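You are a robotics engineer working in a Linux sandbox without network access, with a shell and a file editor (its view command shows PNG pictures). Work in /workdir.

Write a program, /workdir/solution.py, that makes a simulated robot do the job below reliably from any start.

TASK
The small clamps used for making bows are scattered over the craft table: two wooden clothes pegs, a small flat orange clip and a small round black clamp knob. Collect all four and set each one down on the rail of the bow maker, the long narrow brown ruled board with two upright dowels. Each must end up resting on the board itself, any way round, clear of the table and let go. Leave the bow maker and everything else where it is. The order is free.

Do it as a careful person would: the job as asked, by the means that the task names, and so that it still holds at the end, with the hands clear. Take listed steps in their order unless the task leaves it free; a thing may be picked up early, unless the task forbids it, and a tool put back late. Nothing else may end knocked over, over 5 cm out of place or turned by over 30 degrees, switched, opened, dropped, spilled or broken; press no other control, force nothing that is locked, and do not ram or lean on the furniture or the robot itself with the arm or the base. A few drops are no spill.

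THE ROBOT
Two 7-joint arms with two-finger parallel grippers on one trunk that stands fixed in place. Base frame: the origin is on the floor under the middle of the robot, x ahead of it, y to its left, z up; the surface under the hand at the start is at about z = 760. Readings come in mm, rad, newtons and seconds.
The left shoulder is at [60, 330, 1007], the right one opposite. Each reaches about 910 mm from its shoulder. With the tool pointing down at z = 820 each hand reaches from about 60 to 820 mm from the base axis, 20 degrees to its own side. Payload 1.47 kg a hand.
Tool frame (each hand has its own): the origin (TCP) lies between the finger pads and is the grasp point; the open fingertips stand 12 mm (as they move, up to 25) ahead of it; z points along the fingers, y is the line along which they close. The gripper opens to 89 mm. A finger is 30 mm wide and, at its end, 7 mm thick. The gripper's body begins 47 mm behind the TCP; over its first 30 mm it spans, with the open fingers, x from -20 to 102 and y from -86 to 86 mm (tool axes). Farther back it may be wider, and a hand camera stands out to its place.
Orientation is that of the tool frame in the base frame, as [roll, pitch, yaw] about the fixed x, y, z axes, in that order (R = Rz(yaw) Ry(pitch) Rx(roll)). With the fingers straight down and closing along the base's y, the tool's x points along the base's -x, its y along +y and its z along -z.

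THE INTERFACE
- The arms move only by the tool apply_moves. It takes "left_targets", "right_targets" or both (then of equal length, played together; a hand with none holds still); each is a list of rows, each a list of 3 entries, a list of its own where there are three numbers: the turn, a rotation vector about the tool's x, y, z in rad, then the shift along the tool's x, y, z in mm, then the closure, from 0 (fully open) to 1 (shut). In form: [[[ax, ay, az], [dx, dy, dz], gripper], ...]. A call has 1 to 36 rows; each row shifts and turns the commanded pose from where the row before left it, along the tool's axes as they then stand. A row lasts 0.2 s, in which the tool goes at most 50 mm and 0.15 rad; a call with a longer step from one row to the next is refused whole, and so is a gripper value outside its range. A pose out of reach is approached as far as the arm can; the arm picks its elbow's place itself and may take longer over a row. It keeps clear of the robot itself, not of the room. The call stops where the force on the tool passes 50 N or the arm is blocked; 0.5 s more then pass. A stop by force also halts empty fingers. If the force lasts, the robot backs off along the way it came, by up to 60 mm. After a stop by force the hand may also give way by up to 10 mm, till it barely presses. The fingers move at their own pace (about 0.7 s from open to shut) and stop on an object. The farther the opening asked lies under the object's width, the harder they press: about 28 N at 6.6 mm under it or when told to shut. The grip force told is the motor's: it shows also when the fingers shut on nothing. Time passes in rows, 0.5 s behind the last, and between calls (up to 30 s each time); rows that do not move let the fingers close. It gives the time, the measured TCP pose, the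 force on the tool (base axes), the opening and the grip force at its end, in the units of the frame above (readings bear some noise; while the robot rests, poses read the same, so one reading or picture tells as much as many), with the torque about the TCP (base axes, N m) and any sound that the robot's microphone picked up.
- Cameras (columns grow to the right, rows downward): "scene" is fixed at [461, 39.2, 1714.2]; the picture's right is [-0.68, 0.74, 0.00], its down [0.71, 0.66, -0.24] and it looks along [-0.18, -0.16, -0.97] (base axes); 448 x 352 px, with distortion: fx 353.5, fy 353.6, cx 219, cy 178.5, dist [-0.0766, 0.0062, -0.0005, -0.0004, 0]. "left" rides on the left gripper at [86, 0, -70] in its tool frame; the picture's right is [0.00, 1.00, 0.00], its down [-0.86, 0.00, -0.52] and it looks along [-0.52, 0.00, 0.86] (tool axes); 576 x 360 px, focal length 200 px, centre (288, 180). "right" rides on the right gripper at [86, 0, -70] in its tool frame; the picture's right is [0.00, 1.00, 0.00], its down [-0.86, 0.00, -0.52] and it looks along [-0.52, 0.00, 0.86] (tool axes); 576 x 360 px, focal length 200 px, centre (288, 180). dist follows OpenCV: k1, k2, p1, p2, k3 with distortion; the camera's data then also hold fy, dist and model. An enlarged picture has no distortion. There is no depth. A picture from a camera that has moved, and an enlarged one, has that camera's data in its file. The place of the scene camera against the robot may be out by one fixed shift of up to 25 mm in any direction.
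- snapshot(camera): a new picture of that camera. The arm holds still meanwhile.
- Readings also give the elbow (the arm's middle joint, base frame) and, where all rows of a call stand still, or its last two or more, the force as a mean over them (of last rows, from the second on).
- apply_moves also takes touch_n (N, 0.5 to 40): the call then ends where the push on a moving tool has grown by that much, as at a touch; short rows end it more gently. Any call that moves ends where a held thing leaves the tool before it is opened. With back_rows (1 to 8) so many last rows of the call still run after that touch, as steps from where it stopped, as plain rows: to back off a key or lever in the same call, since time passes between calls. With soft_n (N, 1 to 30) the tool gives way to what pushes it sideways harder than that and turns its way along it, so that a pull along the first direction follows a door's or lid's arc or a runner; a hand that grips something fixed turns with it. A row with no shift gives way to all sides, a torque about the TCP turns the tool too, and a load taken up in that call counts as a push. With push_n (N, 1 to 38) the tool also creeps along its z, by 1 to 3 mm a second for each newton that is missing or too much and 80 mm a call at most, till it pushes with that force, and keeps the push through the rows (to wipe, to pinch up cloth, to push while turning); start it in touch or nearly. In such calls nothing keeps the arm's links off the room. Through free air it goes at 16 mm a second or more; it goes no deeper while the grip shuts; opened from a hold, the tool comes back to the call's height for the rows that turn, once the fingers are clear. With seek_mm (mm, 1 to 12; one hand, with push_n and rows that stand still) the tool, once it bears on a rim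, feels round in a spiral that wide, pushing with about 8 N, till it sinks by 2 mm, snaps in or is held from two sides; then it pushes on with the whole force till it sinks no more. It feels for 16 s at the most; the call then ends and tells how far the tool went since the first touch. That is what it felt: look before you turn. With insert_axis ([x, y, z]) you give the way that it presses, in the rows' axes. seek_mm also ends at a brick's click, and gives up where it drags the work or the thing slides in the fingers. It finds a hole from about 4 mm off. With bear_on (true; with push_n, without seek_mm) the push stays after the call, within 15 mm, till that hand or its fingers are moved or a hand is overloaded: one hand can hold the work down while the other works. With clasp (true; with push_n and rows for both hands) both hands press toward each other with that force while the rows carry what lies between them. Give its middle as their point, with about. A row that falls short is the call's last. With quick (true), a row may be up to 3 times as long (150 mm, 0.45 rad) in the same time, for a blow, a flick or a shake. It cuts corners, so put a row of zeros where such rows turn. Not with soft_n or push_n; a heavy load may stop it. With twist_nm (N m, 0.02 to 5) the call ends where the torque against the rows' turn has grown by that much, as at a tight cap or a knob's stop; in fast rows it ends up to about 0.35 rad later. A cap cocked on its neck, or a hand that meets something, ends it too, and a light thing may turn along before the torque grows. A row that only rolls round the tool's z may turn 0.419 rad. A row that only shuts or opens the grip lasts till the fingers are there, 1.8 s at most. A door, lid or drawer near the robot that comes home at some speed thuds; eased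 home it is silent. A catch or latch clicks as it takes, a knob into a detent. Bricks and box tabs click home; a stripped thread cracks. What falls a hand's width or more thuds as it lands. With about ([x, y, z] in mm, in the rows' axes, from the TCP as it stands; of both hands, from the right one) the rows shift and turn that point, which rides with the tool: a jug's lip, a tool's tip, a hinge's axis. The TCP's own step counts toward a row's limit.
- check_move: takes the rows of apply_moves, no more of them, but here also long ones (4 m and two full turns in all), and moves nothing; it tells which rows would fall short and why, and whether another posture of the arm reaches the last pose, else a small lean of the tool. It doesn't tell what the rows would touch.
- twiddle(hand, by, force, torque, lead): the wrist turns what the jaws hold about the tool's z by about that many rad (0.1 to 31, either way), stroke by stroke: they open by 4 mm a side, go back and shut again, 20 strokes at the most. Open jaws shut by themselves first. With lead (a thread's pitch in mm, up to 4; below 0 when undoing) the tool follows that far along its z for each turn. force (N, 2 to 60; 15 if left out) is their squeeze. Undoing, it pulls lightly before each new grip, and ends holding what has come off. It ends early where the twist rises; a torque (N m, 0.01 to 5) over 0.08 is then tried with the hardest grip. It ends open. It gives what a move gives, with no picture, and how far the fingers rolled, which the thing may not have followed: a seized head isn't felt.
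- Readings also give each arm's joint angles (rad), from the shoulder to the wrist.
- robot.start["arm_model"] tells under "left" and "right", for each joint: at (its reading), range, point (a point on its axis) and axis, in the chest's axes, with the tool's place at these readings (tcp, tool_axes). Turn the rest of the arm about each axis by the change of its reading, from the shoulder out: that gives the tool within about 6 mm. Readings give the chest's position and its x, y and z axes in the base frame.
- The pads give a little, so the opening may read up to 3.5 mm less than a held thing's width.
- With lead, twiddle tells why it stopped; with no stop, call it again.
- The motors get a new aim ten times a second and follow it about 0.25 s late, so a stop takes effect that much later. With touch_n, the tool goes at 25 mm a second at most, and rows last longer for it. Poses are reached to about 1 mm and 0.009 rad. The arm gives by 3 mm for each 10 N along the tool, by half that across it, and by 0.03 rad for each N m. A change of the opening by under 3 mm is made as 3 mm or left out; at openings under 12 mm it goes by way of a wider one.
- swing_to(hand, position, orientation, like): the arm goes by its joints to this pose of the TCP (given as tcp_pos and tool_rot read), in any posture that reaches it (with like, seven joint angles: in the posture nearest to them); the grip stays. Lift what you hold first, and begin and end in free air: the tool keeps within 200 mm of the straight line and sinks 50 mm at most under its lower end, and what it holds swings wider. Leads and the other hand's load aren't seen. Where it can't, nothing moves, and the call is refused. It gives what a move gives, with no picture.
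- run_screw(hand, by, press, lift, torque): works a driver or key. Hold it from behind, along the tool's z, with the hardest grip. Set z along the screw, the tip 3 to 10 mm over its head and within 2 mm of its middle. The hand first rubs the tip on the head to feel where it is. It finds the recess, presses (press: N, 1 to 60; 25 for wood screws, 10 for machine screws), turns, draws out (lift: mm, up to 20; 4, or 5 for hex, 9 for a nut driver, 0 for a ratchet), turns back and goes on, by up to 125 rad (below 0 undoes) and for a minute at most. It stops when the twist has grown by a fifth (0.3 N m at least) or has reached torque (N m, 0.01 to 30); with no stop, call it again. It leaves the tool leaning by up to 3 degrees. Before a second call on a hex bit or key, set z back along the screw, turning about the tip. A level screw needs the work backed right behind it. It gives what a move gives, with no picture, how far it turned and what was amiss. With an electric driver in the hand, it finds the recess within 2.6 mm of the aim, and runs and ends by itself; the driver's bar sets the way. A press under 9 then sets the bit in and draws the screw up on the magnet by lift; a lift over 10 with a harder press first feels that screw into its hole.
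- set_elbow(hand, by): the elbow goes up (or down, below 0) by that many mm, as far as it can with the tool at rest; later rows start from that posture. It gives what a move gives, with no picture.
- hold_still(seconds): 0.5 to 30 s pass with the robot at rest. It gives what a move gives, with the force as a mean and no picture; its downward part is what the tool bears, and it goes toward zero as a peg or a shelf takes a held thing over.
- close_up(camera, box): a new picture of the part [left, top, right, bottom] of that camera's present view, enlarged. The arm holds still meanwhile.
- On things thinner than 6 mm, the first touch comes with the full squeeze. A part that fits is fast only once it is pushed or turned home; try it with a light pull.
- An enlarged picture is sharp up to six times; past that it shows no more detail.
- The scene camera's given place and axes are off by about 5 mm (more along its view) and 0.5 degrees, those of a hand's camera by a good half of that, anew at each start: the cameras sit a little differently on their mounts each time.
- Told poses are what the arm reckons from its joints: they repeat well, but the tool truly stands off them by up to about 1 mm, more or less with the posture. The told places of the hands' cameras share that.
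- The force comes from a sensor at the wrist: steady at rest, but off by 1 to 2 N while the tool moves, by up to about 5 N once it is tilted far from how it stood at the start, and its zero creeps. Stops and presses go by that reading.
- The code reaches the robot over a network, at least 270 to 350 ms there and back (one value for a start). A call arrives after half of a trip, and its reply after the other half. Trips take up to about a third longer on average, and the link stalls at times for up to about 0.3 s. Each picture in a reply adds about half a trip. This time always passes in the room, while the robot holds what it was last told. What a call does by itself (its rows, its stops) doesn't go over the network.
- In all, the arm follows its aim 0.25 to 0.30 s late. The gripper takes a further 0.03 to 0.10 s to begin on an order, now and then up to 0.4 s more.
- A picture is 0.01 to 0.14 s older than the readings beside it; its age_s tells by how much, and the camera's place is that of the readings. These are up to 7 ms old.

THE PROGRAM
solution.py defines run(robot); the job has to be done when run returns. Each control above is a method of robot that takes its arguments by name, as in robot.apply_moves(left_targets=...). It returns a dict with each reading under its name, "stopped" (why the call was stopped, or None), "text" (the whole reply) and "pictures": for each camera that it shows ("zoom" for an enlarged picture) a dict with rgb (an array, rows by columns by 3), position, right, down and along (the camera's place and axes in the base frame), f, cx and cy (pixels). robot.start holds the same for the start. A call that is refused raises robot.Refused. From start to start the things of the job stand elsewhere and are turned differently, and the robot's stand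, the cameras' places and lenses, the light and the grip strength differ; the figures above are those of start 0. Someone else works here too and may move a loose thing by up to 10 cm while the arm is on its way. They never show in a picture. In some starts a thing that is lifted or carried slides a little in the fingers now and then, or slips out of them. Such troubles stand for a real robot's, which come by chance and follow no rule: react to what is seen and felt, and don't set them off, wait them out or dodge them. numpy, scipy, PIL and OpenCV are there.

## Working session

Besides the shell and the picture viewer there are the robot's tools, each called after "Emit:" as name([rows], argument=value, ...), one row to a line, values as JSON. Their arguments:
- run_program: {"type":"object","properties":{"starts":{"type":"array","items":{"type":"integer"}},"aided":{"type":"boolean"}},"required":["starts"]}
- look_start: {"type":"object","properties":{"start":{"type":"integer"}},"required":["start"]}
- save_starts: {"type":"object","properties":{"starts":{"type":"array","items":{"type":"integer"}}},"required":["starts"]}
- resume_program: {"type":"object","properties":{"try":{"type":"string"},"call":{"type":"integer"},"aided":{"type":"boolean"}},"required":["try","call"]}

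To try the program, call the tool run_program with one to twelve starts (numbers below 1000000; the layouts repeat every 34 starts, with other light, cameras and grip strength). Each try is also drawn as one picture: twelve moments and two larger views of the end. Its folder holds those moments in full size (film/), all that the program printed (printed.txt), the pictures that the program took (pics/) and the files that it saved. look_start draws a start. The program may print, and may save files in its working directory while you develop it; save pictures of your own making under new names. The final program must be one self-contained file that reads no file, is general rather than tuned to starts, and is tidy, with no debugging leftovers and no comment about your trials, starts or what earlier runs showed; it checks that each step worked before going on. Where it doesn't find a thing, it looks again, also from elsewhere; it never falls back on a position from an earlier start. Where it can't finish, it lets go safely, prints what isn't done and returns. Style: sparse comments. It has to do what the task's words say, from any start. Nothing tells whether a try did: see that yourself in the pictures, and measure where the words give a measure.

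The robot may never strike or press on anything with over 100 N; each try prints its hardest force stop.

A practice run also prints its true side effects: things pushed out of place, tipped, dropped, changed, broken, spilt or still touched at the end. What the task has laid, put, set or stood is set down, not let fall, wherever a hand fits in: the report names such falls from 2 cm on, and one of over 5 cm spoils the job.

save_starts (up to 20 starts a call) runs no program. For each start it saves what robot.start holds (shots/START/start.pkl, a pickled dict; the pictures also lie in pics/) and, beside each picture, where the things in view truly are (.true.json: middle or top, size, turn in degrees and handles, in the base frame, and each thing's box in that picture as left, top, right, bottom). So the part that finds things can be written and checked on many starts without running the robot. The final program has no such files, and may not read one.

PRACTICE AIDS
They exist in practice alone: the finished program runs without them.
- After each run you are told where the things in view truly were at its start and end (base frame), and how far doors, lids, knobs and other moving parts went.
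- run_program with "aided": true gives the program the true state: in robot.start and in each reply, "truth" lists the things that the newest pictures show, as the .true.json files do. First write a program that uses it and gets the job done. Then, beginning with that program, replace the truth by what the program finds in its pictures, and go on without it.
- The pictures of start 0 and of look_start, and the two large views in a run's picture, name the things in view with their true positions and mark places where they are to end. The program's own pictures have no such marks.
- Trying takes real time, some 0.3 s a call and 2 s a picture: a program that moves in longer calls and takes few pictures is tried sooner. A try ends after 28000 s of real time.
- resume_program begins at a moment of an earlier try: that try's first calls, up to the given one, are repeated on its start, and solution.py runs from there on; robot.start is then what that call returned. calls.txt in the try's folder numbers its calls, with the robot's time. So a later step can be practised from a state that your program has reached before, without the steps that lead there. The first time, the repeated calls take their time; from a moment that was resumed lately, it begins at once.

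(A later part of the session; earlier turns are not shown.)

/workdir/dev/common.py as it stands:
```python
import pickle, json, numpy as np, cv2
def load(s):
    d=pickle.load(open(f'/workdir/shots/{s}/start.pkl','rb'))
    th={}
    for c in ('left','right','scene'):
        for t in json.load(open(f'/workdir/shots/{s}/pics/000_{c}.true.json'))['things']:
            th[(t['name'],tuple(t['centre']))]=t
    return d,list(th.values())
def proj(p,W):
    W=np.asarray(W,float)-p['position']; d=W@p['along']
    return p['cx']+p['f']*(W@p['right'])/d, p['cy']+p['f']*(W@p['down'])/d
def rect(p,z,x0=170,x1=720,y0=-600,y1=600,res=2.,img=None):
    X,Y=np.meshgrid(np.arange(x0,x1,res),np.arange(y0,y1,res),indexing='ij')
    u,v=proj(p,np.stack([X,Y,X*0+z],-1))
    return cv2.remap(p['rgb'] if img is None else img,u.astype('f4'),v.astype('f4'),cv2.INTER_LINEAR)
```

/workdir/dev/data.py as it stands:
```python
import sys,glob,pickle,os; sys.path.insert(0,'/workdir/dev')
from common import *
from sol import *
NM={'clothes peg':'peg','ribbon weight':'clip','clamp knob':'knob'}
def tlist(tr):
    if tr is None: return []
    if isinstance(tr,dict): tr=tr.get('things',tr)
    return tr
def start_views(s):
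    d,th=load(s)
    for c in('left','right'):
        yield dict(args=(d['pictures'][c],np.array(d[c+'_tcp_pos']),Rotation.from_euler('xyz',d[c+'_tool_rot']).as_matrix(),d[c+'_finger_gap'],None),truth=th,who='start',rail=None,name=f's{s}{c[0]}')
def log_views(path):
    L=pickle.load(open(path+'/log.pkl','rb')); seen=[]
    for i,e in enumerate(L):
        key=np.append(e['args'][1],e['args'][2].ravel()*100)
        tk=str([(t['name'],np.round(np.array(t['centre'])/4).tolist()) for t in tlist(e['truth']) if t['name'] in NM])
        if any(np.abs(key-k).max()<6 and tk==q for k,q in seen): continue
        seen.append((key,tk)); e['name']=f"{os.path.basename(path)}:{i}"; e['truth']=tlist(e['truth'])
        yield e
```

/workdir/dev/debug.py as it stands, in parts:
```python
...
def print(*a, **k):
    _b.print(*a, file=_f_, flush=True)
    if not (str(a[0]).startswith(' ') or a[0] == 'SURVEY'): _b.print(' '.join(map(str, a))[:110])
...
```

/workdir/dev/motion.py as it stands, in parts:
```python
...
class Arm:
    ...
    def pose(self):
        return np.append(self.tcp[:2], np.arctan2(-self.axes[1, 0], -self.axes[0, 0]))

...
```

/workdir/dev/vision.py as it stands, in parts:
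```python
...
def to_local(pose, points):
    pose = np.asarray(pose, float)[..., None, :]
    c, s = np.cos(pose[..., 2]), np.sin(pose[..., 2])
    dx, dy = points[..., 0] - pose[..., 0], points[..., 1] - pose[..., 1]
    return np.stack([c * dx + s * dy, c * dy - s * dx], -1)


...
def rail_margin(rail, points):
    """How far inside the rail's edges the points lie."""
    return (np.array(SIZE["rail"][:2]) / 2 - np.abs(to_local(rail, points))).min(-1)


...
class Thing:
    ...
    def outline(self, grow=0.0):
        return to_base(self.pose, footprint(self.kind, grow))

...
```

Emit:
run_program(starts=[36,38,41,42,37,40,43,44], aided=true)

```text
start 36: the program ran to its end; ended at 185 s after 114 calls; force stops 0; side effects: none; picture: runs/007_start36/film.png
truly, at the start (base frame, mm): clothes peg middle [465.0, -354.0, 765.0], turned -169.0 degrees; bow maker middle [456.0, -43.0, 824.0], turned 100.0 degrees; clothes peg middle [346.0, 212.0, 765.0], turned -170.0 degrees; ribbon weight middle [306.0, -59.0, 765.0], turned -167.0 degrees; clamp knob middle [417.0, 232.0, 770.0], turned -161.0 degrees; marker pen middle [350.0, 310.0, 769.0], turned 90.0 degrees; glass jar middle [585.0, -193.0, 807.0], turned 90.0 degrees; snowflake ribbon spool middle [586.0, 171.0, 793.0], turned 90.0 degrees; jingle bell middle [571.0, -196.0, 774.0], turned 128.0 degrees; jingle bell middle [590.0, -176.0, 774.0], turned 88.0 degrees; jingle bell middle [591.0, -215.0, 774.0], turned 170.0 degrees; jingle bell middle [611.0, -194.0, 774.0], turned -150.0 degrees; wired end of the snowflake spool middle [675.0, 102.0, 830.0], turned to -0.2 degrees (shut 0.0, open 70.0); painted wood ornament middle [593.0, -285.0, 763.0], turned 90.0 degrees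; silver light bulb middle [603.0, -49.0, 767.0], turned 178.0 degrees; red mesh roll middle [693.0, 272.0, 801.0], turned 96.0 degrees
truly, at the end (base frame, mm): clothes peg middle [471.0, -145.0, 781.0], turned 120.0 degrees; bow maker middle [456.0, -43.0, 824.0], turned 100.0 degrees; clothes peg middle [436.0, 62.0, 781.0], turned 110.0 degrees; ribbon weight middle [485.0, -213.0, 781.0], turned -80.0 degrees; clamp knob middle [428.0, 129.0, 786.0], turned -131.0 degrees; marker pen middle [350.0, 310.0, 769.0], turned 90.0 degrees; green bauble middle [559.0, 459.0, 790.0], turned 90.0 degrees; box of gift tags middle [593.0, -369.0, 780.0], turned 90.0 degrees; red bauble middle [559.0, 519.0, 790.0], turned 90.0 degrees; glass jar middle [585.0, -193.0, 807.0], turned 90.0 degrees; painted wood ornament middle [593.0, -285.0, 763.0], turned 90.0 degrees; jingle bell middle [571.0, -196.0, 774.0], turned 128.0 degrees; snowflake ribbon spool middle [586.0, 171.0, 793.0], turned 90.0 degrees; grey bauble middle [619.0, 459.0, 790.0], turned 90.0 degrees; jingle bell middle [591.0, -215.0, 774.0], turned 170.0 degrees; red bauble tray middle [580.0, 490.0, 775.0], turned 90.0 degrees
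truly, parts that move: wired end of the snowflake spool turns from 0 (shut) to 70 (open) degrees: -0.2 at the start, -0.2 to -0.2 on the way, -0.2 at the end; tool case lid turns from 0 (shut) to 110 (open) degrees: -0 at the start, -0 to -0 on the way, -0 at the end; third back dotted ribbon tail turns from 0 (shut) to 55 (open) degrees: -0 at the start, -0 to -0 on the way, -0 at the end; first back candy striped ribbon tail turns from 0 (shut) to 55 (open) degrees: -0 at the start, -0 to -0 on the way, -0 at the end; second back candy striped ribbon tail turns from 0 (shut) to 55 (open) degrees: -0 at the start, -0 to -0 on the way, -0 at the end; jute ruffle turns from 0 (shut) to 35 (open) degrees: -0 at the start, -0 to -0 on the way, -0 at the end; second back dotted ribbon tail turns from 0 (shut) to 55 (open) degrees: -0 at the start, -0 to -0 on the way, -0 at the end
Looking again: the knob does not look right from close by
All four clamps lie on the rail.

start 38: the program ran to its end; ended at 195 s after 114 calls; force stops 0; side effects: none; picture: runs/007_start38/film.png
truly, at the start (base frame, mm): clothes peg middle [328.0, -185.0, 765.0], turned 56.0 degrees; bow maker middle [450.0, -50.0, 824.0], turned 90.0 degrees; clothes peg middle [269.0, 40.0, 765.0], turned 74.0 degrees; ribbon weight middle [387.0, 120.0, 765.0], turned 29.0 degrees; clamp knob middle [279.0, 362.0, 770.0], turned -47.0 degrees; marker pen middle [350.0, 310.0, 769.0], turned 90.0 degrees; snowflake ribbon spool middle [586.0, 171.0, 793.0], turned 90.0 degrees; glass jar middle [585.0, -194.0, 807.0], turned 90.0 degrees; green bauble middle [559.0, 459.0, 790.0], turned 90.0 degrees; jingle bell middle [571.0, -196.0, 774.0], turned 128.0 degrees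; jingle bell middle [590.0, -176.0, 774.0], turned 88.0 degrees; jingle bell middle [590.0, -215.0, 774.0], turned 170.0 degrees; wired end of the snowflake spool middle [675.0, 101.0, 830.0], turned to -0.2 degrees (shut 0.0, open 70.0); red mesh roll middle [693.0, 272.0, 801.0], turned 96.0 degrees; jingle bell middle [611.0, -194.0, 774.0], turned -150.0 degrees; silver light bulb middle [603.0, -49.0, 767.0], turned 178.0 degrees
truly, at the end (base frame, mm): clothes peg middle [452.0, -156.0, 781.0], turned 111.0 degrees; bow maker middle [450.0, -50.0, 824.0], turned 90.0 degrees; clothes peg middle [451.0, -87.0, 781.0], turned 110.0 degrees; ribbon weight middle [448.0, 126.0, 781.0], turned -90.0 degrees; clamp knob middle [450.0, 71.0, 786.0], turned -66.0 degrees; marker pen middle [350.0, 310.0, 769.0], turned 90.0 degrees; green bauble middle [559.0, 459.0, 790.0], turned 90.0 degrees; box of gift tags middle [593.0, -370.0, 780.0], turned 90.0 degrees; red bauble middle [559.0, 519.0, 790.0], turned 90.0 degrees; glass jar middle [585.0, -194.0, 807.0], turned 90.0 degrees; painted wood ornament middle [593.0, -285.0, 763.0], turned 90.0 degrees; jingle bell middle [571.0, -196.0, 774.0], turned 128.0 degrees; snowflake ribbon spool middle [586.0, 171.0, 793.0], turned 90.0 degrees; jingle bell middle [590.0, -215.0, 774.0], turned 170.0 degrees; grey bauble middle [619.0, 459.0, 790.0], turned 90.0 degrees; red bauble tray middle [580.0, 490.0, 775.0], turned 90.0 degrees
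truly, parts that move: wired end of the snowflake spool turns from 0 (shut) to 70 (open) degrees: -0.2 at the start, -0.2 to -0.2 on the way, -0.2 at the end; tool case lid turns from 0 (shut) to 110 (open) degrees: -0 at the start, -0 to -0 on the way, -0 at the end
All four clamps lie on the rail.

start 41: the program ran to its end; ended at 178 s after 104 calls; force stops 0; side effects: none; picture: runs/007_start41/film.png
truly, at the start (base frame, mm): clothes peg middle [361.0, -247.0, 765.0], turned 36.0 degrees; bow maker middle [470.0, -103.0, 824.0], turned 88.0 degrees; clothes peg middle [394.0, 32.0, 765.0], turned -93.0 degrees; ribbon weight middle [277.0, -206.0, 765.0], turned 71.0 degrees; clamp knob middle [258.0, 165.0, 770.0], turned -22.0 degrees; snowflake ribbon spool middle [586.0, 171.0, 793.0], turned 90.0 degrees; wired end of the snowflake spool middle [675.0, 102.0, 830.0], turned to -0.2 degrees (shut 0.0, open 70.0); glass jar middle [585.0, -193.0, 807.0], turned 90.0 degrees; silver light bulb middle [603.0, -49.0, 767.0], turned 178.0 degrees; jingle bell middle [571.0, -196.0, 774.0], turned 128.0 degrees; tool case lid middle [669.0, 53.0, 787.0], turned to -0.0 degrees (shut 0.0, open 110.0); box of gift tags middle [593.0, -369.0, 780.0], turned 90.0 degrees; marker pen middle [350.0, 310.0, 769.0], turned 90.0 degrees; jingle bell middle [591.0, -215.0, 774.0], turned 170.0 degrees; rope offcut middle [638.0, -23.0, 764.0], turned 92.0 degrees; painted wood ornament middle [593.0, -285.0, 763.0], turned 90.0 degrees
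truly, at the end (base frame, mm): clothes peg middle [462.0, -211.0, 781.0], turned 108.0 degrees; bow maker middle [470.0, -103.0, 824.0], turned 88.0 degrees; clothes peg middle [471.0, -16.0, 781.0], turned 108.0 degrees; ribbon weight middle [461.0, -275.0, 781.0], turned 87.0 degrees; clamp knob middle [478.0, 66.0, 786.0], turned -28.0 degrees; marker pen middle [350.0, 310.0, 769.0], turned 90.0 degrees; green bauble middle [559.0, 459.0, 790.0], turned 90.0 degrees; box of gift tags middle [593.0, -369.0, 780.0], turned 90.0 degrees; red bauble middle [559.0, 519.0, 790.0], turned 90.0 degrees; glass jar middle [585.0, -193.0, 807.0], turned 90.0 degrees; painted wood ornament middle [593.0, -285.0, 763.0], turned 90.0 degrees; jingle bell middle [571.0, -196.0, 774.0], turned 128.0 degrees; snowflake ribbon spool middle [586.0, 171.0, 793.0], turned 90.0 degrees; jingle bell middle [591.0, -215.0, 774.0], turned 170.0 degrees; grey bauble middle [619.0, 459.0, 790.0], turned 90.0 degrees; red bauble tray middle [580.0, 490.0, 775.0], turned 90.0 degrees
truly, parts that move: wired end of the snowflake spool turns from 0 (shut) to 70 (open) degrees: -0.2 at the start, -0.2 to -0.2 on the way, -0.2 at the end; tool case lid turns from 0 (shut) to 110 (open) degrees: -0 at the start, -0 to -0 on the way, -0 at the end; second back candy striped ribbon tail turns from 0 (shut) to 55 (open) degrees: -0 at the start, -0 to -0 on the way, -0 at the end; third back dotted ribbon tail turns from 0 (shut) to 55 (open) degrees: -0 at the start, -0 to -0 on the way, -0 at the end; first back candy striped ribbon tail turns from 0 (shut) to 55 (open) degrees: -0 at the start, -0 to -0 on the way, -0 at the end; jute ruffle turns from 0 (shut) to 35 (open) degrees: -0 at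 the start, -0 to -0 on the way, -0 at the end
All four clamps lie on the rail.

start 42: the program ran to its end; ended at 234 s after 132 calls; force stops 0; side effects: none; picture: runs/007_start42/film.png
truly, at the start (base frame, mm): clothes peg middle [243.0, -30.0, 765.0], turned -19.0 degrees; bow maker middle [443.0, -139.0, 824.0], turned 94.0 degrees; clothes peg middle [338.0, -168.0, 765.0], turned -120.0 degrees; ribbon weight middle [239.0, 42.0, 765.0], turned 31.0 degrees; clamp knob middle [219.0, 262.0, 770.0], turned 58.0 degrees; glass jar middle [585.0, -194.0, 807.0], turned 90.0 degrees; jingle bell middle [571.0, -196.0, 774.0], turned 128.0 degrees; jingle bell middle [590.0, -176.0, 774.0], turned 88.0 degrees; jingle bell middle [590.0, -215.0, 774.0], turned 170.0 degrees; snowflake ribbon spool middle [586.0, 171.0, 793.0], turned 90.0 degrees; jingle bell middle [611.0, -194.0, 774.0], turned -150.0 degrees; painted wood ornament middle [593.0, -285.0, 763.0], turned 90.0 degrees; wired end of the snowflake spool middle [675.0, 101.0, 830.0], turned to -0.2 degrees (shut 0.0, open 70.0); marker pen middle [350.0, 310.0, 769.0], turned 90.0 degrees; box of gift tags middle [593.0, -370.0, 780.0], turned 90.0 degrees; silver light bulb middle [603.0, -49.0, 767.0], turned 178.0 degrees
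truly, at the end (base frame, mm): clothes peg middle [446.0, -179.0, 781.0], turned -65.0 degrees; bow maker middle [443.0, -139.0, 824.0], turned 94.0 degrees; clothes peg middle [452.0, -252.0, 781.0], turned -66.0 degrees; ribbon weight middle [429.0, 35.0, 781.0], turned -85.0 degrees; clamp knob middle [436.0, -13.0, 786.0], turned 62.0 degrees; marker pen middle [350.0, 310.0, 769.0], turned 90.0 degrees; green bauble middle [559.0, 459.0, 790.0], turned 90.0 degrees; box of gift tags middle [593.0, -370.0, 780.0], turned 90.0 degrees; red bauble middle [559.0, 519.0, 790.0], turned 90.0 degrees; glass jar middle [585.0, -194.0, 807.0], turned 90.0 degrees; painted wood ornament middle [593.0, -285.0, 763.0], turned 90.0 degrees; jingle bell middle [571.0, -196.0, 774.0], turned 128.0 degrees; snowflake ribbon spool middle [586.0, 171.0, 793.0], turned 90.0 degrees; jingle bell middle [590.0, -215.0, 774.0], turned 170.0 degrees; grey bauble middle [619.0, 459.0, 790.0], turned 90.0 degrees; red bauble tray middle [580.0, 490.0, 775.0], turned 90.0 degrees
truly, parts that move: wired end of the snowflake spool turns from 0 (shut) to 70 (open) degrees: -0.2 at the start, -0.2 to -0.2 on the way, -0.2 at the end; tool case lid turns from 0 (shut) to 110 (open) degrees: -0 at the start, -0 to -0 on the way, -0 at the end; second back candy striped ribbon tail turns from 0 (shut) to 55 (open) degrees: -0 at the start, -0 to -0 on the way, -0 at the end; jute ruffle turns from 0 (shut) to 35 (open) degrees: -0 at the start, -0 to -0 on the way, -0 at the end; jute ruffle turns from 0 (shut) to 35 (open) degrees: -0 at the start, -0 to -0 on the way, -0 at the end
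Looking again: the peg slipped out
All four clamps lie on the rail.

start 37: the program ran to its end; ended at 209 s after 125 calls; force stops 0; side effects: none; picture: runs/007_start37/film.png
truly, at the start (base frame, mm): clothes peg middle [345.0, -324.0, 765.0], turned -125.0 degrees; bow maker middle [450.0, 50.0, 824.0], turned 90.0 degrees; clothes peg middle [255.0, 182.0, 765.0], turned 28.0 degrees; ribbon weight middle [238.0, -116.0, 765.0], turned 41.0 degrees; clamp knob middle [335.0, 210.0, 770.0], turned 25.0 degrees; glass jar middle [585.0, -93.0, 807.0], turned 90.0 degrees; box of gift tags middle [593.0, -269.0, 780.0], turned 90.0 degrees; jingle bell middle [571.0, -96.0, 774.0], turned 128.0 degrees; jingle bell middle [591.0, -115.0, 774.0], turned 170.0 degrees; painted wood ornament middle [593.0, -185.0, 763.0], turned 90.0 degrees; jingle bell middle [590.0, -76.0, 774.0], turned 88.0 degrees; jingle bell middle [611.0, -94.0, 774.0], turned -150.0 degrees; third back dotted ribbon tail middle [687.0, -337.0, 839.0], turned to -0.0 degrees (shut 0.0, open 55.0); second back candy striped ribbon tail middle [700.0, -316.0, 829.0], turned to -0.0 degrees (shut 0.0, open 55.0); jute ruffle middle [733.0, -281.0, 853.0], turned to -0.0 degrees (shut 0.0, open 35.0); first back candy striped ribbon tail middle [671.0, -368.0, 822.0], turned to -0.0 degrees (shut 0.0, open 55.0)
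truly, at the end (base frame, mm): clothes peg middle [450.0, 165.0, 781.0], turned -71.0 degrees; bow maker middle [450.0, 50.0, 824.0], turned 90.0 degrees; clothes peg middle [447.0, -62.0, 781.0], turned 69.0 degrees; ribbon weight middle [451.0, -122.0, 781.0], turned 89.0 degrees; clamp knob middle [450.0, 226.0, 786.0], turned 24.0 degrees; marker pen middle [350.0, 410.0, 769.0], turned 90.0 degrees; snowflake ribbon spool middle [586.0, 271.0, 793.0], turned 90.0 degrees; box of gift tags middle [593.0, -269.0, 780.0], turned 90.0 degrees; green bauble middle [559.0, 559.0, 790.0], turned 90.0 degrees; first back candy striped ribbon tail middle [671.0, -368.0, 822.0], turned to -0.0 degrees (shut 0.0, open 55.0); third back dotted ribbon tail middle [687.0, -337.0, 839.0], turned to -0.0 degrees (shut 0.0, open 55.0)
truly, parts that move: third back dotted ribbon tail turns from 0 (shut) to 55 (open) degrees: -0 at the start, -0 to -0 on the way, -0 at the end; second back candy striped ribbon tail turns from 0 (shut) to 55 (open) degrees: -0 at the start, -0 to -0 on the way, -0 at the end; jute ruffle turns from 0 (shut) to 35 (open) degrees: -0 at the start, -0 to -0 on the way, -0 at the end; first back candy striped ribbon tail turns from 0 (shut) to 55 (open) degrees: -0 at the start, -0 to -0 on the way, -0 at the end; second back dotted ribbon tail turns from 0 (shut) to 55 (open) degrees: -0 at the start, -0 to -0 on the way, -0 at the end; wired end of the snowflake spool turns from 0 (shut) to 70 (open) degrees: -0.2 at the start, -0.2 to -0.2 on the way, -0.2 at the end; tool case lid turns from 0 (shut) to 110 (open) degrees: -0 at the start, -0 to -0 on the way, -0 at the end
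Looking again: the peg slipped out
All four clamps lie on the rail.

start 40: the program ran to its end; ended at 175 s after 104 calls; force stops 0; side effects: none; picture: runs/007_start40/film.png
truly, at the start (base frame, mm): clothes peg middle [487.0, -321.0, 765.0], turned -73.0 degrees; bow maker middle [500.0, 50.0, 824.0], turned 90.0 degrees; clothes peg middle [327.0, 59.0, 765.0], turned 170.0 degrees; ribbon weight middle [402.0, -1.0, 765.0], turned -139.0 degrees; clamp knob middle [278.0, 416.0, 770.0], turned 71.0 degrees; marker pen middle [400.0, 410.0, 769.0], turned 90.0 degrees; snowflake ribbon spool middle [636.0, 271.0, 793.0], turned 90.0 degrees; glass jar middle [635.0, -93.0, 807.0], turned 90.0 degrees; jingle bell middle [621.0, -96.0, 774.0], turned 128.0 degrees; jingle bell middle [641.0, -115.0, 774.0], turned 170.0 degrees; jingle bell middle [640.0, -76.0, 774.0], turned 88.0 degrees; wired end of the snowflake spool middle [725.0, 202.0, 830.0], turned to -0.2 degrees (shut 0.0, open 70.0)
truly, at the end (base frame, mm): clothes peg middle [498.0, 160.0, 781.0], turned -70.0 degrees; bow maker middle [500.0, 50.0, 824.0], turned 90.0 degrees; clothes peg middle [498.0, -60.0, 781.0], turned -110.0 degrees; ribbon weight middle [505.0, -123.0, 781.0], turned -90.0 degrees; clamp knob middle [500.0, 225.0, 786.0], turned 71.0 degrees; marker pen middle [400.0, 410.0, 769.0], turned 90.0 degrees; snowflake ribbon spool middle [636.0, 271.0, 793.0], turned 90.0 degrees
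truly, parts that move: wired end of the snowflake spool turns from 0 (shut) to 70 (open) degrees: -0.2 at the start, -0.2 to -0.2 on the way, -0.2 at the end; tool case lid turns from 0 (shut) to 110 (open) degrees: -0 at the start, -0 to -0 on the way, -0 at the end; second back candy striped ribbon tail turns from 0 (shut) to 55 (open) degrees: -0 at the start, -0 to -0 on the way, -0 at the end; first back candy striped ribbon tail turns from 0 (shut) to 55 (open) degrees: -0 at the start, -0 to -0 on the way, -0 at the end; third back dotted ribbon tail turns from 0 (shut) to 55 (open) degrees: -0 at the start, -0 to -0 on the way, -0 at the end; second back dotted ribbon tail turns from 0 (shut) to 55 (open) degrees: -0 at the start, -0 to -0 on the way, -0 at the end; mesh curl turns from 0 (shut) to 35 (open) degrees: -0 at the start, -0 to -0 on the way, -0 at the end; jute ruffle turns from 0 (shut) to 35 (open) degrees: -0 at the start, -0 to -0 on the way, -0 at the end
All four clamps lie on the rail.

start 43: the program ran to its end; ended at 173 s after 103 calls; force stops 0; side effects: none; picture: runs/007_start43/film.png
truly, at the start (base frame, mm): clothes peg middle [272.0, -91.0, 765.0], turned -38.0 degrees; bow maker middle [441.0, 20.0, 824.0], turned 91.0 degrees; clothes peg middle [351.0, 133.0, 765.0], turned 165.0 degrees; ribbon weight middle [288.0, 174.0, 765.0], turned -69.0 degrees; clamp knob middle [277.0, 108.0, 770.0], turned 113.0 degrees; snowflake ribbon spool middle [586.0, 271.0, 793.0], turned 90.0 degrees; marker pen middle [350.0, 410.0, 769.0], turned 90.0 degrees; glass jar middle [585.0, -94.0, 807.0], turned 90.0 degrees; wired end of the snowflake spool middle [675.0, 201.0, 830.0], turned to -0.2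 degrees (shut 0.0, open 70.0); jingle bell middle [571.0, -96.0, 774.0], turned 128.0 degrees; jingle bell middle [590.0, -76.0, 774.0], turned 88.0 degrees; jingle bell middle [590.0, -115.0, 774.0], turned 170.0 degrees; jingle bell middle [611.0, -94.0, 774.0], turned -150.0 degrees; painted wood ornament middle [593.0, -185.0, 763.0], turned 90.0 degrees; tool case lid middle [669.0, 153.0, 787.0], turned to -0.0 degrees (shut 0.0, open 110.0); box of gift tags middle [593.0, -270.0, 780.0], turned 90.0 degrees
truly, at the end (base frame, mm): clothes peg middle [437.0, -82.0, 781.0], turned -69.0 degrees; bow maker middle [441.0, 20.0, 824.0], turned 91.0 degrees; clothes peg middle [434.0, 130.0, 781.0], turned 91.0 degrees; ribbon weight middle [445.0, -145.0, 781.0], turned -89.0 degrees; clamp knob middle [439.0, 197.0, 786.0], turned 115.0 degrees; marker pen middle [350.0, 410.0, 769.0], turned 90.0 degrees; snowflake ribbon spool middle [586.0, 271.0, 793.0], turned 90.0 degrees; box of gift tags middle [593.0, -270.0, 780.0], turned 90.0 degrees; green bauble middle [559.0, 559.0, 790.0], turned 90.0 degrees; first back candy striped ribbon tail middle [671.0, -368.0, 822.0], turned to -0.0 degrees (shut 0.0, open 55.0); third back dotted ribbon tail middle [687.0, -338.0, 839.0], turned to -0.0 degrees (shut 0.0, open 55.0)
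truly, parts that move: wired end of the snowflake spool turns from 0 (shut) to 70 (open) degrees: -0.2 at the start, -0.2 to -0.2 on the way, -0.2 at the end; tool case lid turns from 0 (shut) to 110 (open) degrees: -0 at the start, -0 to -0 on the way, -0 at the end; first back candy striped ribbon tail turns from 0 (shut) to 55 (open) degrees: -0 at the start, -0 to -0 on the way, -0 at the end; third back dotted ribbon tail turns from 0 (shut) to 55 (open) degrees: -0 at the start, -0 to -0 on the way, -0 at the end; second back candy striped ribbon tail turns from 0 (shut) to 55 (open) degrees: -0 at the start, -0 to -0 on the way, -0 at the end; jute ruffle turns from 0 (shut) to 35 (open) degrees: -0 at the start, -0 to -0 on the way, -0 at the end
All four clamps lie on the rail.

start 44: the program ran to its end; ended at 204 s after 115 calls; force stops 0; side effects: none; picture: runs/007_start44/film.png
truly, at the start (base frame, mm): clothes peg middle [355.0, -163.0, 765.0], turned -34.0 degrees; bow maker middle [498.0, 37.0, 824.0], turned -89.0 degrees; clothes peg middle [336.0, 86.0, 765.0], turned 47.0 degrees; ribbon weight middle [312.0, -108.0, 765.0], turned 129.0 degrees; clamp knob middle [375.0, 408.0, 770.0], turned -20.0 degrees; marker pen middle [400.0, 310.0, 769.0], turned 90.0 degrees; snowflake ribbon spool middle [636.0, 171.0, 793.0], turned 90.0 degrees; green bauble middle [609.0, 459.0, 790.0], turned 90.0 degrees; glass jar middle [635.0, -193.0, 807.0], turned 90.0 degrees; jingle bell middle [621.0, -196.0, 774.0], turned 128.0 degrees; red bauble middle [609.0, 519.0, 790.0], turned 90.0 degrees
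truly, at the end (base frame, mm): clothes peg middle [497.0, -73.0, 781.0], turned 69.0 degrees; bow maker middle [498.0, 37.0, 824.0], turned -89.0 degrees; clothes peg middle [496.0, 144.0, 781.0], turned 69.0 degrees; ribbon weight middle [504.0, -134.0, 781.0], turned -91.0 degrees; clamp knob middle [497.0, 214.0, 786.0], turned -18.0 degrees; marker pen middle [400.0, 310.0, 769.0], turned 90.0 degrees; green bauble middle [609.0, 459.0, 790.0], turned 90.0 degrees
truly, parts that move: wired end of the snowflake spool turns from 0 (shut) to 70 (open) degrees: -0.2 at the start, -0.2 to -0.2 on the way, -0.2 at the end; tool case lid turns from 0 (shut) to 110 (open) degrees: -0 at the start, -0 to -0 on the way, -0 at the end
Looking again: the knob does not look right from close by
All four clamps lie on the rail.
```

```bash
cd /workdir; for s in 36 44; do echo == $s; grep -B12 -A9 "Looking again" runs/007_start$s/trace.txt | grep -v " n=" | cut -c1-150; done; for s in 42 37; do echo == $s; grep -B6 -A9 "Looking again" runs/007_start$s/trace.txt | cut -c1-190; done
```

```text
== 36
SURVEY [452.9  -38.1    1.75]
 search 2 ['knob[410, 232]/0 L0 s3.3', 'peg[340, 210]/12 L0 s2.7', 'peg[462, -353]/12 L0 s2.0']
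 plan left [410. 232.] 30 cost 1.5 uv [274.  -5.]
  #33 look 8 line_up
 rail [-2.60e-01 -7.98e+00 -1.00e-03]
 sight knob[413, 229]/0 L0 s3.4 4.1
 plan left [413. 229.] 30 cost 1.3 uv [270.  -7.]
  #37 look 9 line_up
 sight knob[413, 229]/0 L0 s3.4 None
Looking again: the knob does not look right from close by
  #41 look 10 survey
  #42 look 11 survey
SURVEY [453.5  -38.1    1.75]
 search 2 ['knob[497, 201]/0 L0 s2.8', 'peg[340, 210]/10 L0 s2.7', 'peg[462, -353]/12 L0 s2.0']
 plan left [497. 201.] -10 cost 1.9 uv [228. -85.]
== 44
SURVEY [496.1   41.25   4.7 ]
 search 2 ['knob[378, 412]/0 L0 s3.8', 'peg[331, 92]/47 L0 s2.7', 'peg[359, -158]/144 L0 s2.3']
 plan left [378. 412.] 90 cost 2.6 uv [-369. -123.]
  #33 look 8 line_up
 rail None
 sight knob[368, 411]/0 L0 s3.8 9.6
 plan left [368. 411.] 90 cost 2.0 uv [-368. -133.]
  #37 look 9 line_up
 sight knob[368, 411]/0 L0 s3.8 None
Looking again: the knob does not look right from close by
  #41 look 10 survey
  #42 look 11 survey
SURVEY [496.5   41.25   4.69]
 search 2 ['knob[424, 484]/0 L0 s3.2', 'peg[330, 92]/47 L0 s2.7', 'peg[353, -160]/146 L0 s2.3']
 plan left [424. 484.] 0 cost 1.3 uv [-441.  -82.]
== 42
  #95 163.4 r n=14 [240.6, -33.1, 786.2] yaw=-19 q7=-1.773 gap=29.6 F=0 el=[86, -293, 1301]  
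  #96 164.7 r n=1 [240.6, -32.9, 786.2] yaw=-19 q7=-1.773 gap=12.4 F=0 el=[86, -293, 1301]  
  #97 166.0 r n=2 [240.8, -32.6, 833.1] yaw=-19 q7=-1.703 gap=12.4 F=0 el=[75, -336, 1304]  
 plan right [ 447. -180.] -245 cost 10.1 uv [-36.  -0.]
  #99 167.9 r n=1 [240.2, -33.0, 859.1] yaw=-19 q7=-1.703 gap=12.4 F=0 el=[69, -358, 1303]  
  #100 172.6 r n=31 [299.9, -129.6, 859.4] yaw=-160 q7=0.382 gap=0.0 F=0 el=[24, -373, 1299] stopped in row 20 (right hand): the held thing left the tool; the commanded pose is now th 
Looking again: the peg slipped out
  #101 173.9 r n=2 [300.0, -130.1, 940.7] yaw=-160 q7=0.384 gap=0.0 F=0 el=[-10, -404, 1287]  
  #102 176.2 r n=7 [330.4, -349.1, 1104.6] yaw=-160 q7=-0.066 gap=88.7 F=0 el=[-71, -443, 1249]  
  #103 180.1 r n=0 [330.2, -350.3, 1104.7] yaw=0 q7=-2.519 gap=88.7 F=0 el=[-10, -546, 1199]  
  #104 look 24 survey
  #105 look 25 survey
SURVEY [ 443.75 -143.75    1.65]
 search 2 ['peg[297, -124]/34 L0 s2.8']
 plan right [ 297. -124.] 34 cost 1.5 uv [ 32. 145.]
  #107 185.1 r n=7 [297.0, -123.2, 940.2] yaw=34 q7=-2.578 gap=29.6 F=0 el=[98, -492, 1254]  
== 37
  #64 99.5 l n=1 [253.9, 183.3, 813.2] yaw=29 q7=-1.915 gap=29.6 F=0 el=[-8, 405, 1287]  
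  #65 103.2 l n=14 [252.5, 182.7, 786.0] yaw=28 q7=-1.902 gap=29.6 F=1 el=[17, 381, 1297]  
  #66 104.7 l n=1 [252.4, 182.7, 786.0] yaw=28 q7=-1.902 gap=12.5 F=0 el=[17, 381, 1297]  
  #67 106.0 l n=2 [252.5, 182.9, 832.0] yaw=28 q7=-1.922 gap=12.5 F=1 el=[-24, 420, 1278]  
 plan left [449. -55.] 69 cost 3.9 uv [-108.    0.]
  #69 109.0 l n=12 [391.7, 13.7, 832.3] yaw=57 q7=-1.386 gap=0.0 F=1 el=[131, 259, 1287] stopped in row 9 (left hand): the held thing left the tool; the commanded pose is now the  
Looking again: the peg slipped out
  #70 110.5 l n=3 [391.4, 13.9, 940.0] yaw=57 q7=-1.382 gap=0.0 F=1 el=[96, 296, 1300]  
  #71 113.2 l n=9 [330.8, 350.3, 1102.8] yaw=57 q7=-1.908 gap=88.9 F=0 el=[-75, 432, 1252]  
  #72 115.1 l n=0 [330.1, 350.5, 1105.0] yaw=0 q7=-2.719 gap=88.9 F=0 el=[-51, 490, 1232]  
  #73 look 16 survey
  #74 look 17 survey
SURVEY [451.25  52.5    1.55]
 search 2 ['peg[365, 56]/51 L0 s2.9', 'peg[347, -323]/54 L0 s2.9']
 plan left [365.  56.] 51 cost 1.7 uv [ 2. 86.]
  #76 120.4 l n=8 [364.3, 56.4, 939.7] yaw=51 q7=-1.499 gap=29.6 F=1 el=[67, 333, 1305]  
```

```bash
cd /workdir && grep -h -E "check:" runs/007*/trace.txt | cut -c1-150 | sort | uniq -c | sort -rn | head -8; grep -h "plan" runs/007*/trace.txt | awk '{for(i=1;i<=NF;i++) if($i=="cost") print $(i+1)}' | sort -n | tail -12 | tr '\n' ' '; echo; grep -h " n=0 " runs/007_start3[68]/trace.txt | cut -c1-120; grep -h " search" runs/007*/trace.txt | awk '{print $2}' | sort | uniq -c
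```

```text
4.8 4.9 5.1 5.2 6.1 6.6 6.7 6.7 6.7 9.4 10.1 10.1 
  #2 2.8 r n=0 [329.9, -350.1, 1105.3] yaw=0 q7=-2.538 gap=88.8 F=0 el=[-14, -541, 1203]  
  #4 6.1 l n=0 [329.6, 350.1, 1105.0] yaw=-0 q7=-2.744 gap=88.8 F=0 el=[-55, 482, 1235]  
  #28 44.8 r n=0 [330.4, -350.3, 1104.8] yaw=-0 q7=-2.499 gap=88.8 F=1 el=[-5, -550, 1197]  
  #40 62.2 l n=0 [330.1, 350.1, 1104.6] yaw=-0 q7=-2.723 gap=88.8 F=0 el=[-51, 490, 1233]  
  #64 98.6 l n=0 [329.6, 350.0, 1105.5] yaw=0 q7=-2.735 gap=88.8 F=1 el=[-55, 483, 1235]  
  #89 147.6 l n=0 [329.8, 349.8, 1105.2] yaw=0 q7=-2.738 gap=88.8 F=0 el=[-55, 483, 1235]  
  #112 183.5 r n=0 [330.1, -350.4, 1105.3] yaw=0 q7=-2.503 gap=88.8 F=1 el=[-6, -549, 1197]  
  #2 3.2 r n=0 [329.5, -350.1, 1104.7] yaw=0 q7=-2.742 gap=88.8 F=0 el=[-55, -483, 1235]  
  #4 5.9 l n=0 [330.1, 350.4, 1105.2] yaw=0 q7=-2.599 gap=88.8 F=0 el=[-28, 525, 1214]  
  #38 65.1 l n=0 [329.7, 350.5, 1105.0] yaw=-0 q7=-2.595 gap=88.8 F=0 el=[-28, 526, 1213]  
  #61 105.7 r n=0 [329.8, -350.4, 1105.1] yaw=0 q7=-2.742 gap=88.8 F=0 el=[-55, -484, 1234]  
  #86 147.4 l n=0 [329.6, 350.1, 1105.2] yaw=-0 q7=-2.595 gap=88.8 F=0 el=[-28, 526, 1214]  
  #112 193.7 l n=0 [329.8, 350.2, 1105.5] yaw=-0 q7=-2.597 gap=88.8 F=0 el=[-27, 526, 1213]  
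     36 2
```

```bash
cd /workdir && cat > dev/margins.py <<'E'
import sys; sys.path.insert(0,'/workdir/dev')
from data import *
for p in sorted(glob.glob(f'runs/{sys.argv[1]}*')):
    L=pickle.load(open(p+'/log.pkl','rb'))
    th={}
    for e in L[-2:]:
        for t in tlist(e['truth']): th[(t['name'],tuple(t['centre']))]=t
    th=list(th.values()); b=[t for t in th if t['name']=='bow maker'][0]
    r=np.array([*b['centre'][:2],np.radians(b['yaw'])])
    T=[Thing(NM[t['name']],np.array([*t['centre'][:2],np.radians(t['yaw']+(90 if NM[t['name']]=='clip' else 0))])) for t in th if t['name'] in NM]
    gap=min(np.linalg.norm(a.outline()[:,None]-c.outline()[None],axis=2).min() for i,a in enumerate(T) for c in T[:i])
    print(p[5:],[(t.kind[0],*np.round(to_local(r,t.pose[None])[0]).astype(int).tolist(),round(rail_margin(r,t.outline()).min())) for t in T],'gap',round(gap),'rail err',np.round((L[-1]['rail']-r)[:2]))
E
python3 dev/margins.py 007
```

```text
007_start36 [('p', -103, 3, 12), ('p', 107, 1, 19), ('c', -172, 1, 12), ('k', 174, -2, 14)] gap 19 rail err [-2.  4.]
007_start37 [('p', 115, 0, 15), ('p', -112, 3, 11), ('c', -172, -1, 12), ('k', 176, 0, 12)] gap 13 rail err [1. 3.]
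007_start38 [('p', -106, -2, 12), ('p', -37, -1, 14), ('c', 176, 2, 11), ('k', 121, 0, 21)] gap 10 rail err [0. 1.]
007_start40 [('p', 110, 2, 13), ('p', -110, 2, 13), ('c', -173, -5, 8), ('k', 175, 0, 13)] gap 18 rail err [-4. -1.]
007_start41 [('p', -108, 4, 10), ('p', 87, 2, 13), ('c', -172, 3, 10), ('k', 169, -2, 19)] gap 22 rail err [-4.  1.]
007_start42 [('p', -40, 0, 14), ('p', -113, -1, 13), ('c', 175, 2, 11), ('k', 126, -2, 19)] gap 12 rail err [ 1. -5.]
007_start43 [('p', -102, 6, 9), ('p', 110, 5, 21), ('c', -165, -1, 12), ('k', 177, -1, 11)] gap 19 rail err [-5.  6.]
007_start44 [('p', 110, -3, 11), ('p', -107, 0, 13), ('c', 171, 3, 10), ('k', -177, 2, 11)] gap 19 rail err [-2.  4.]
```

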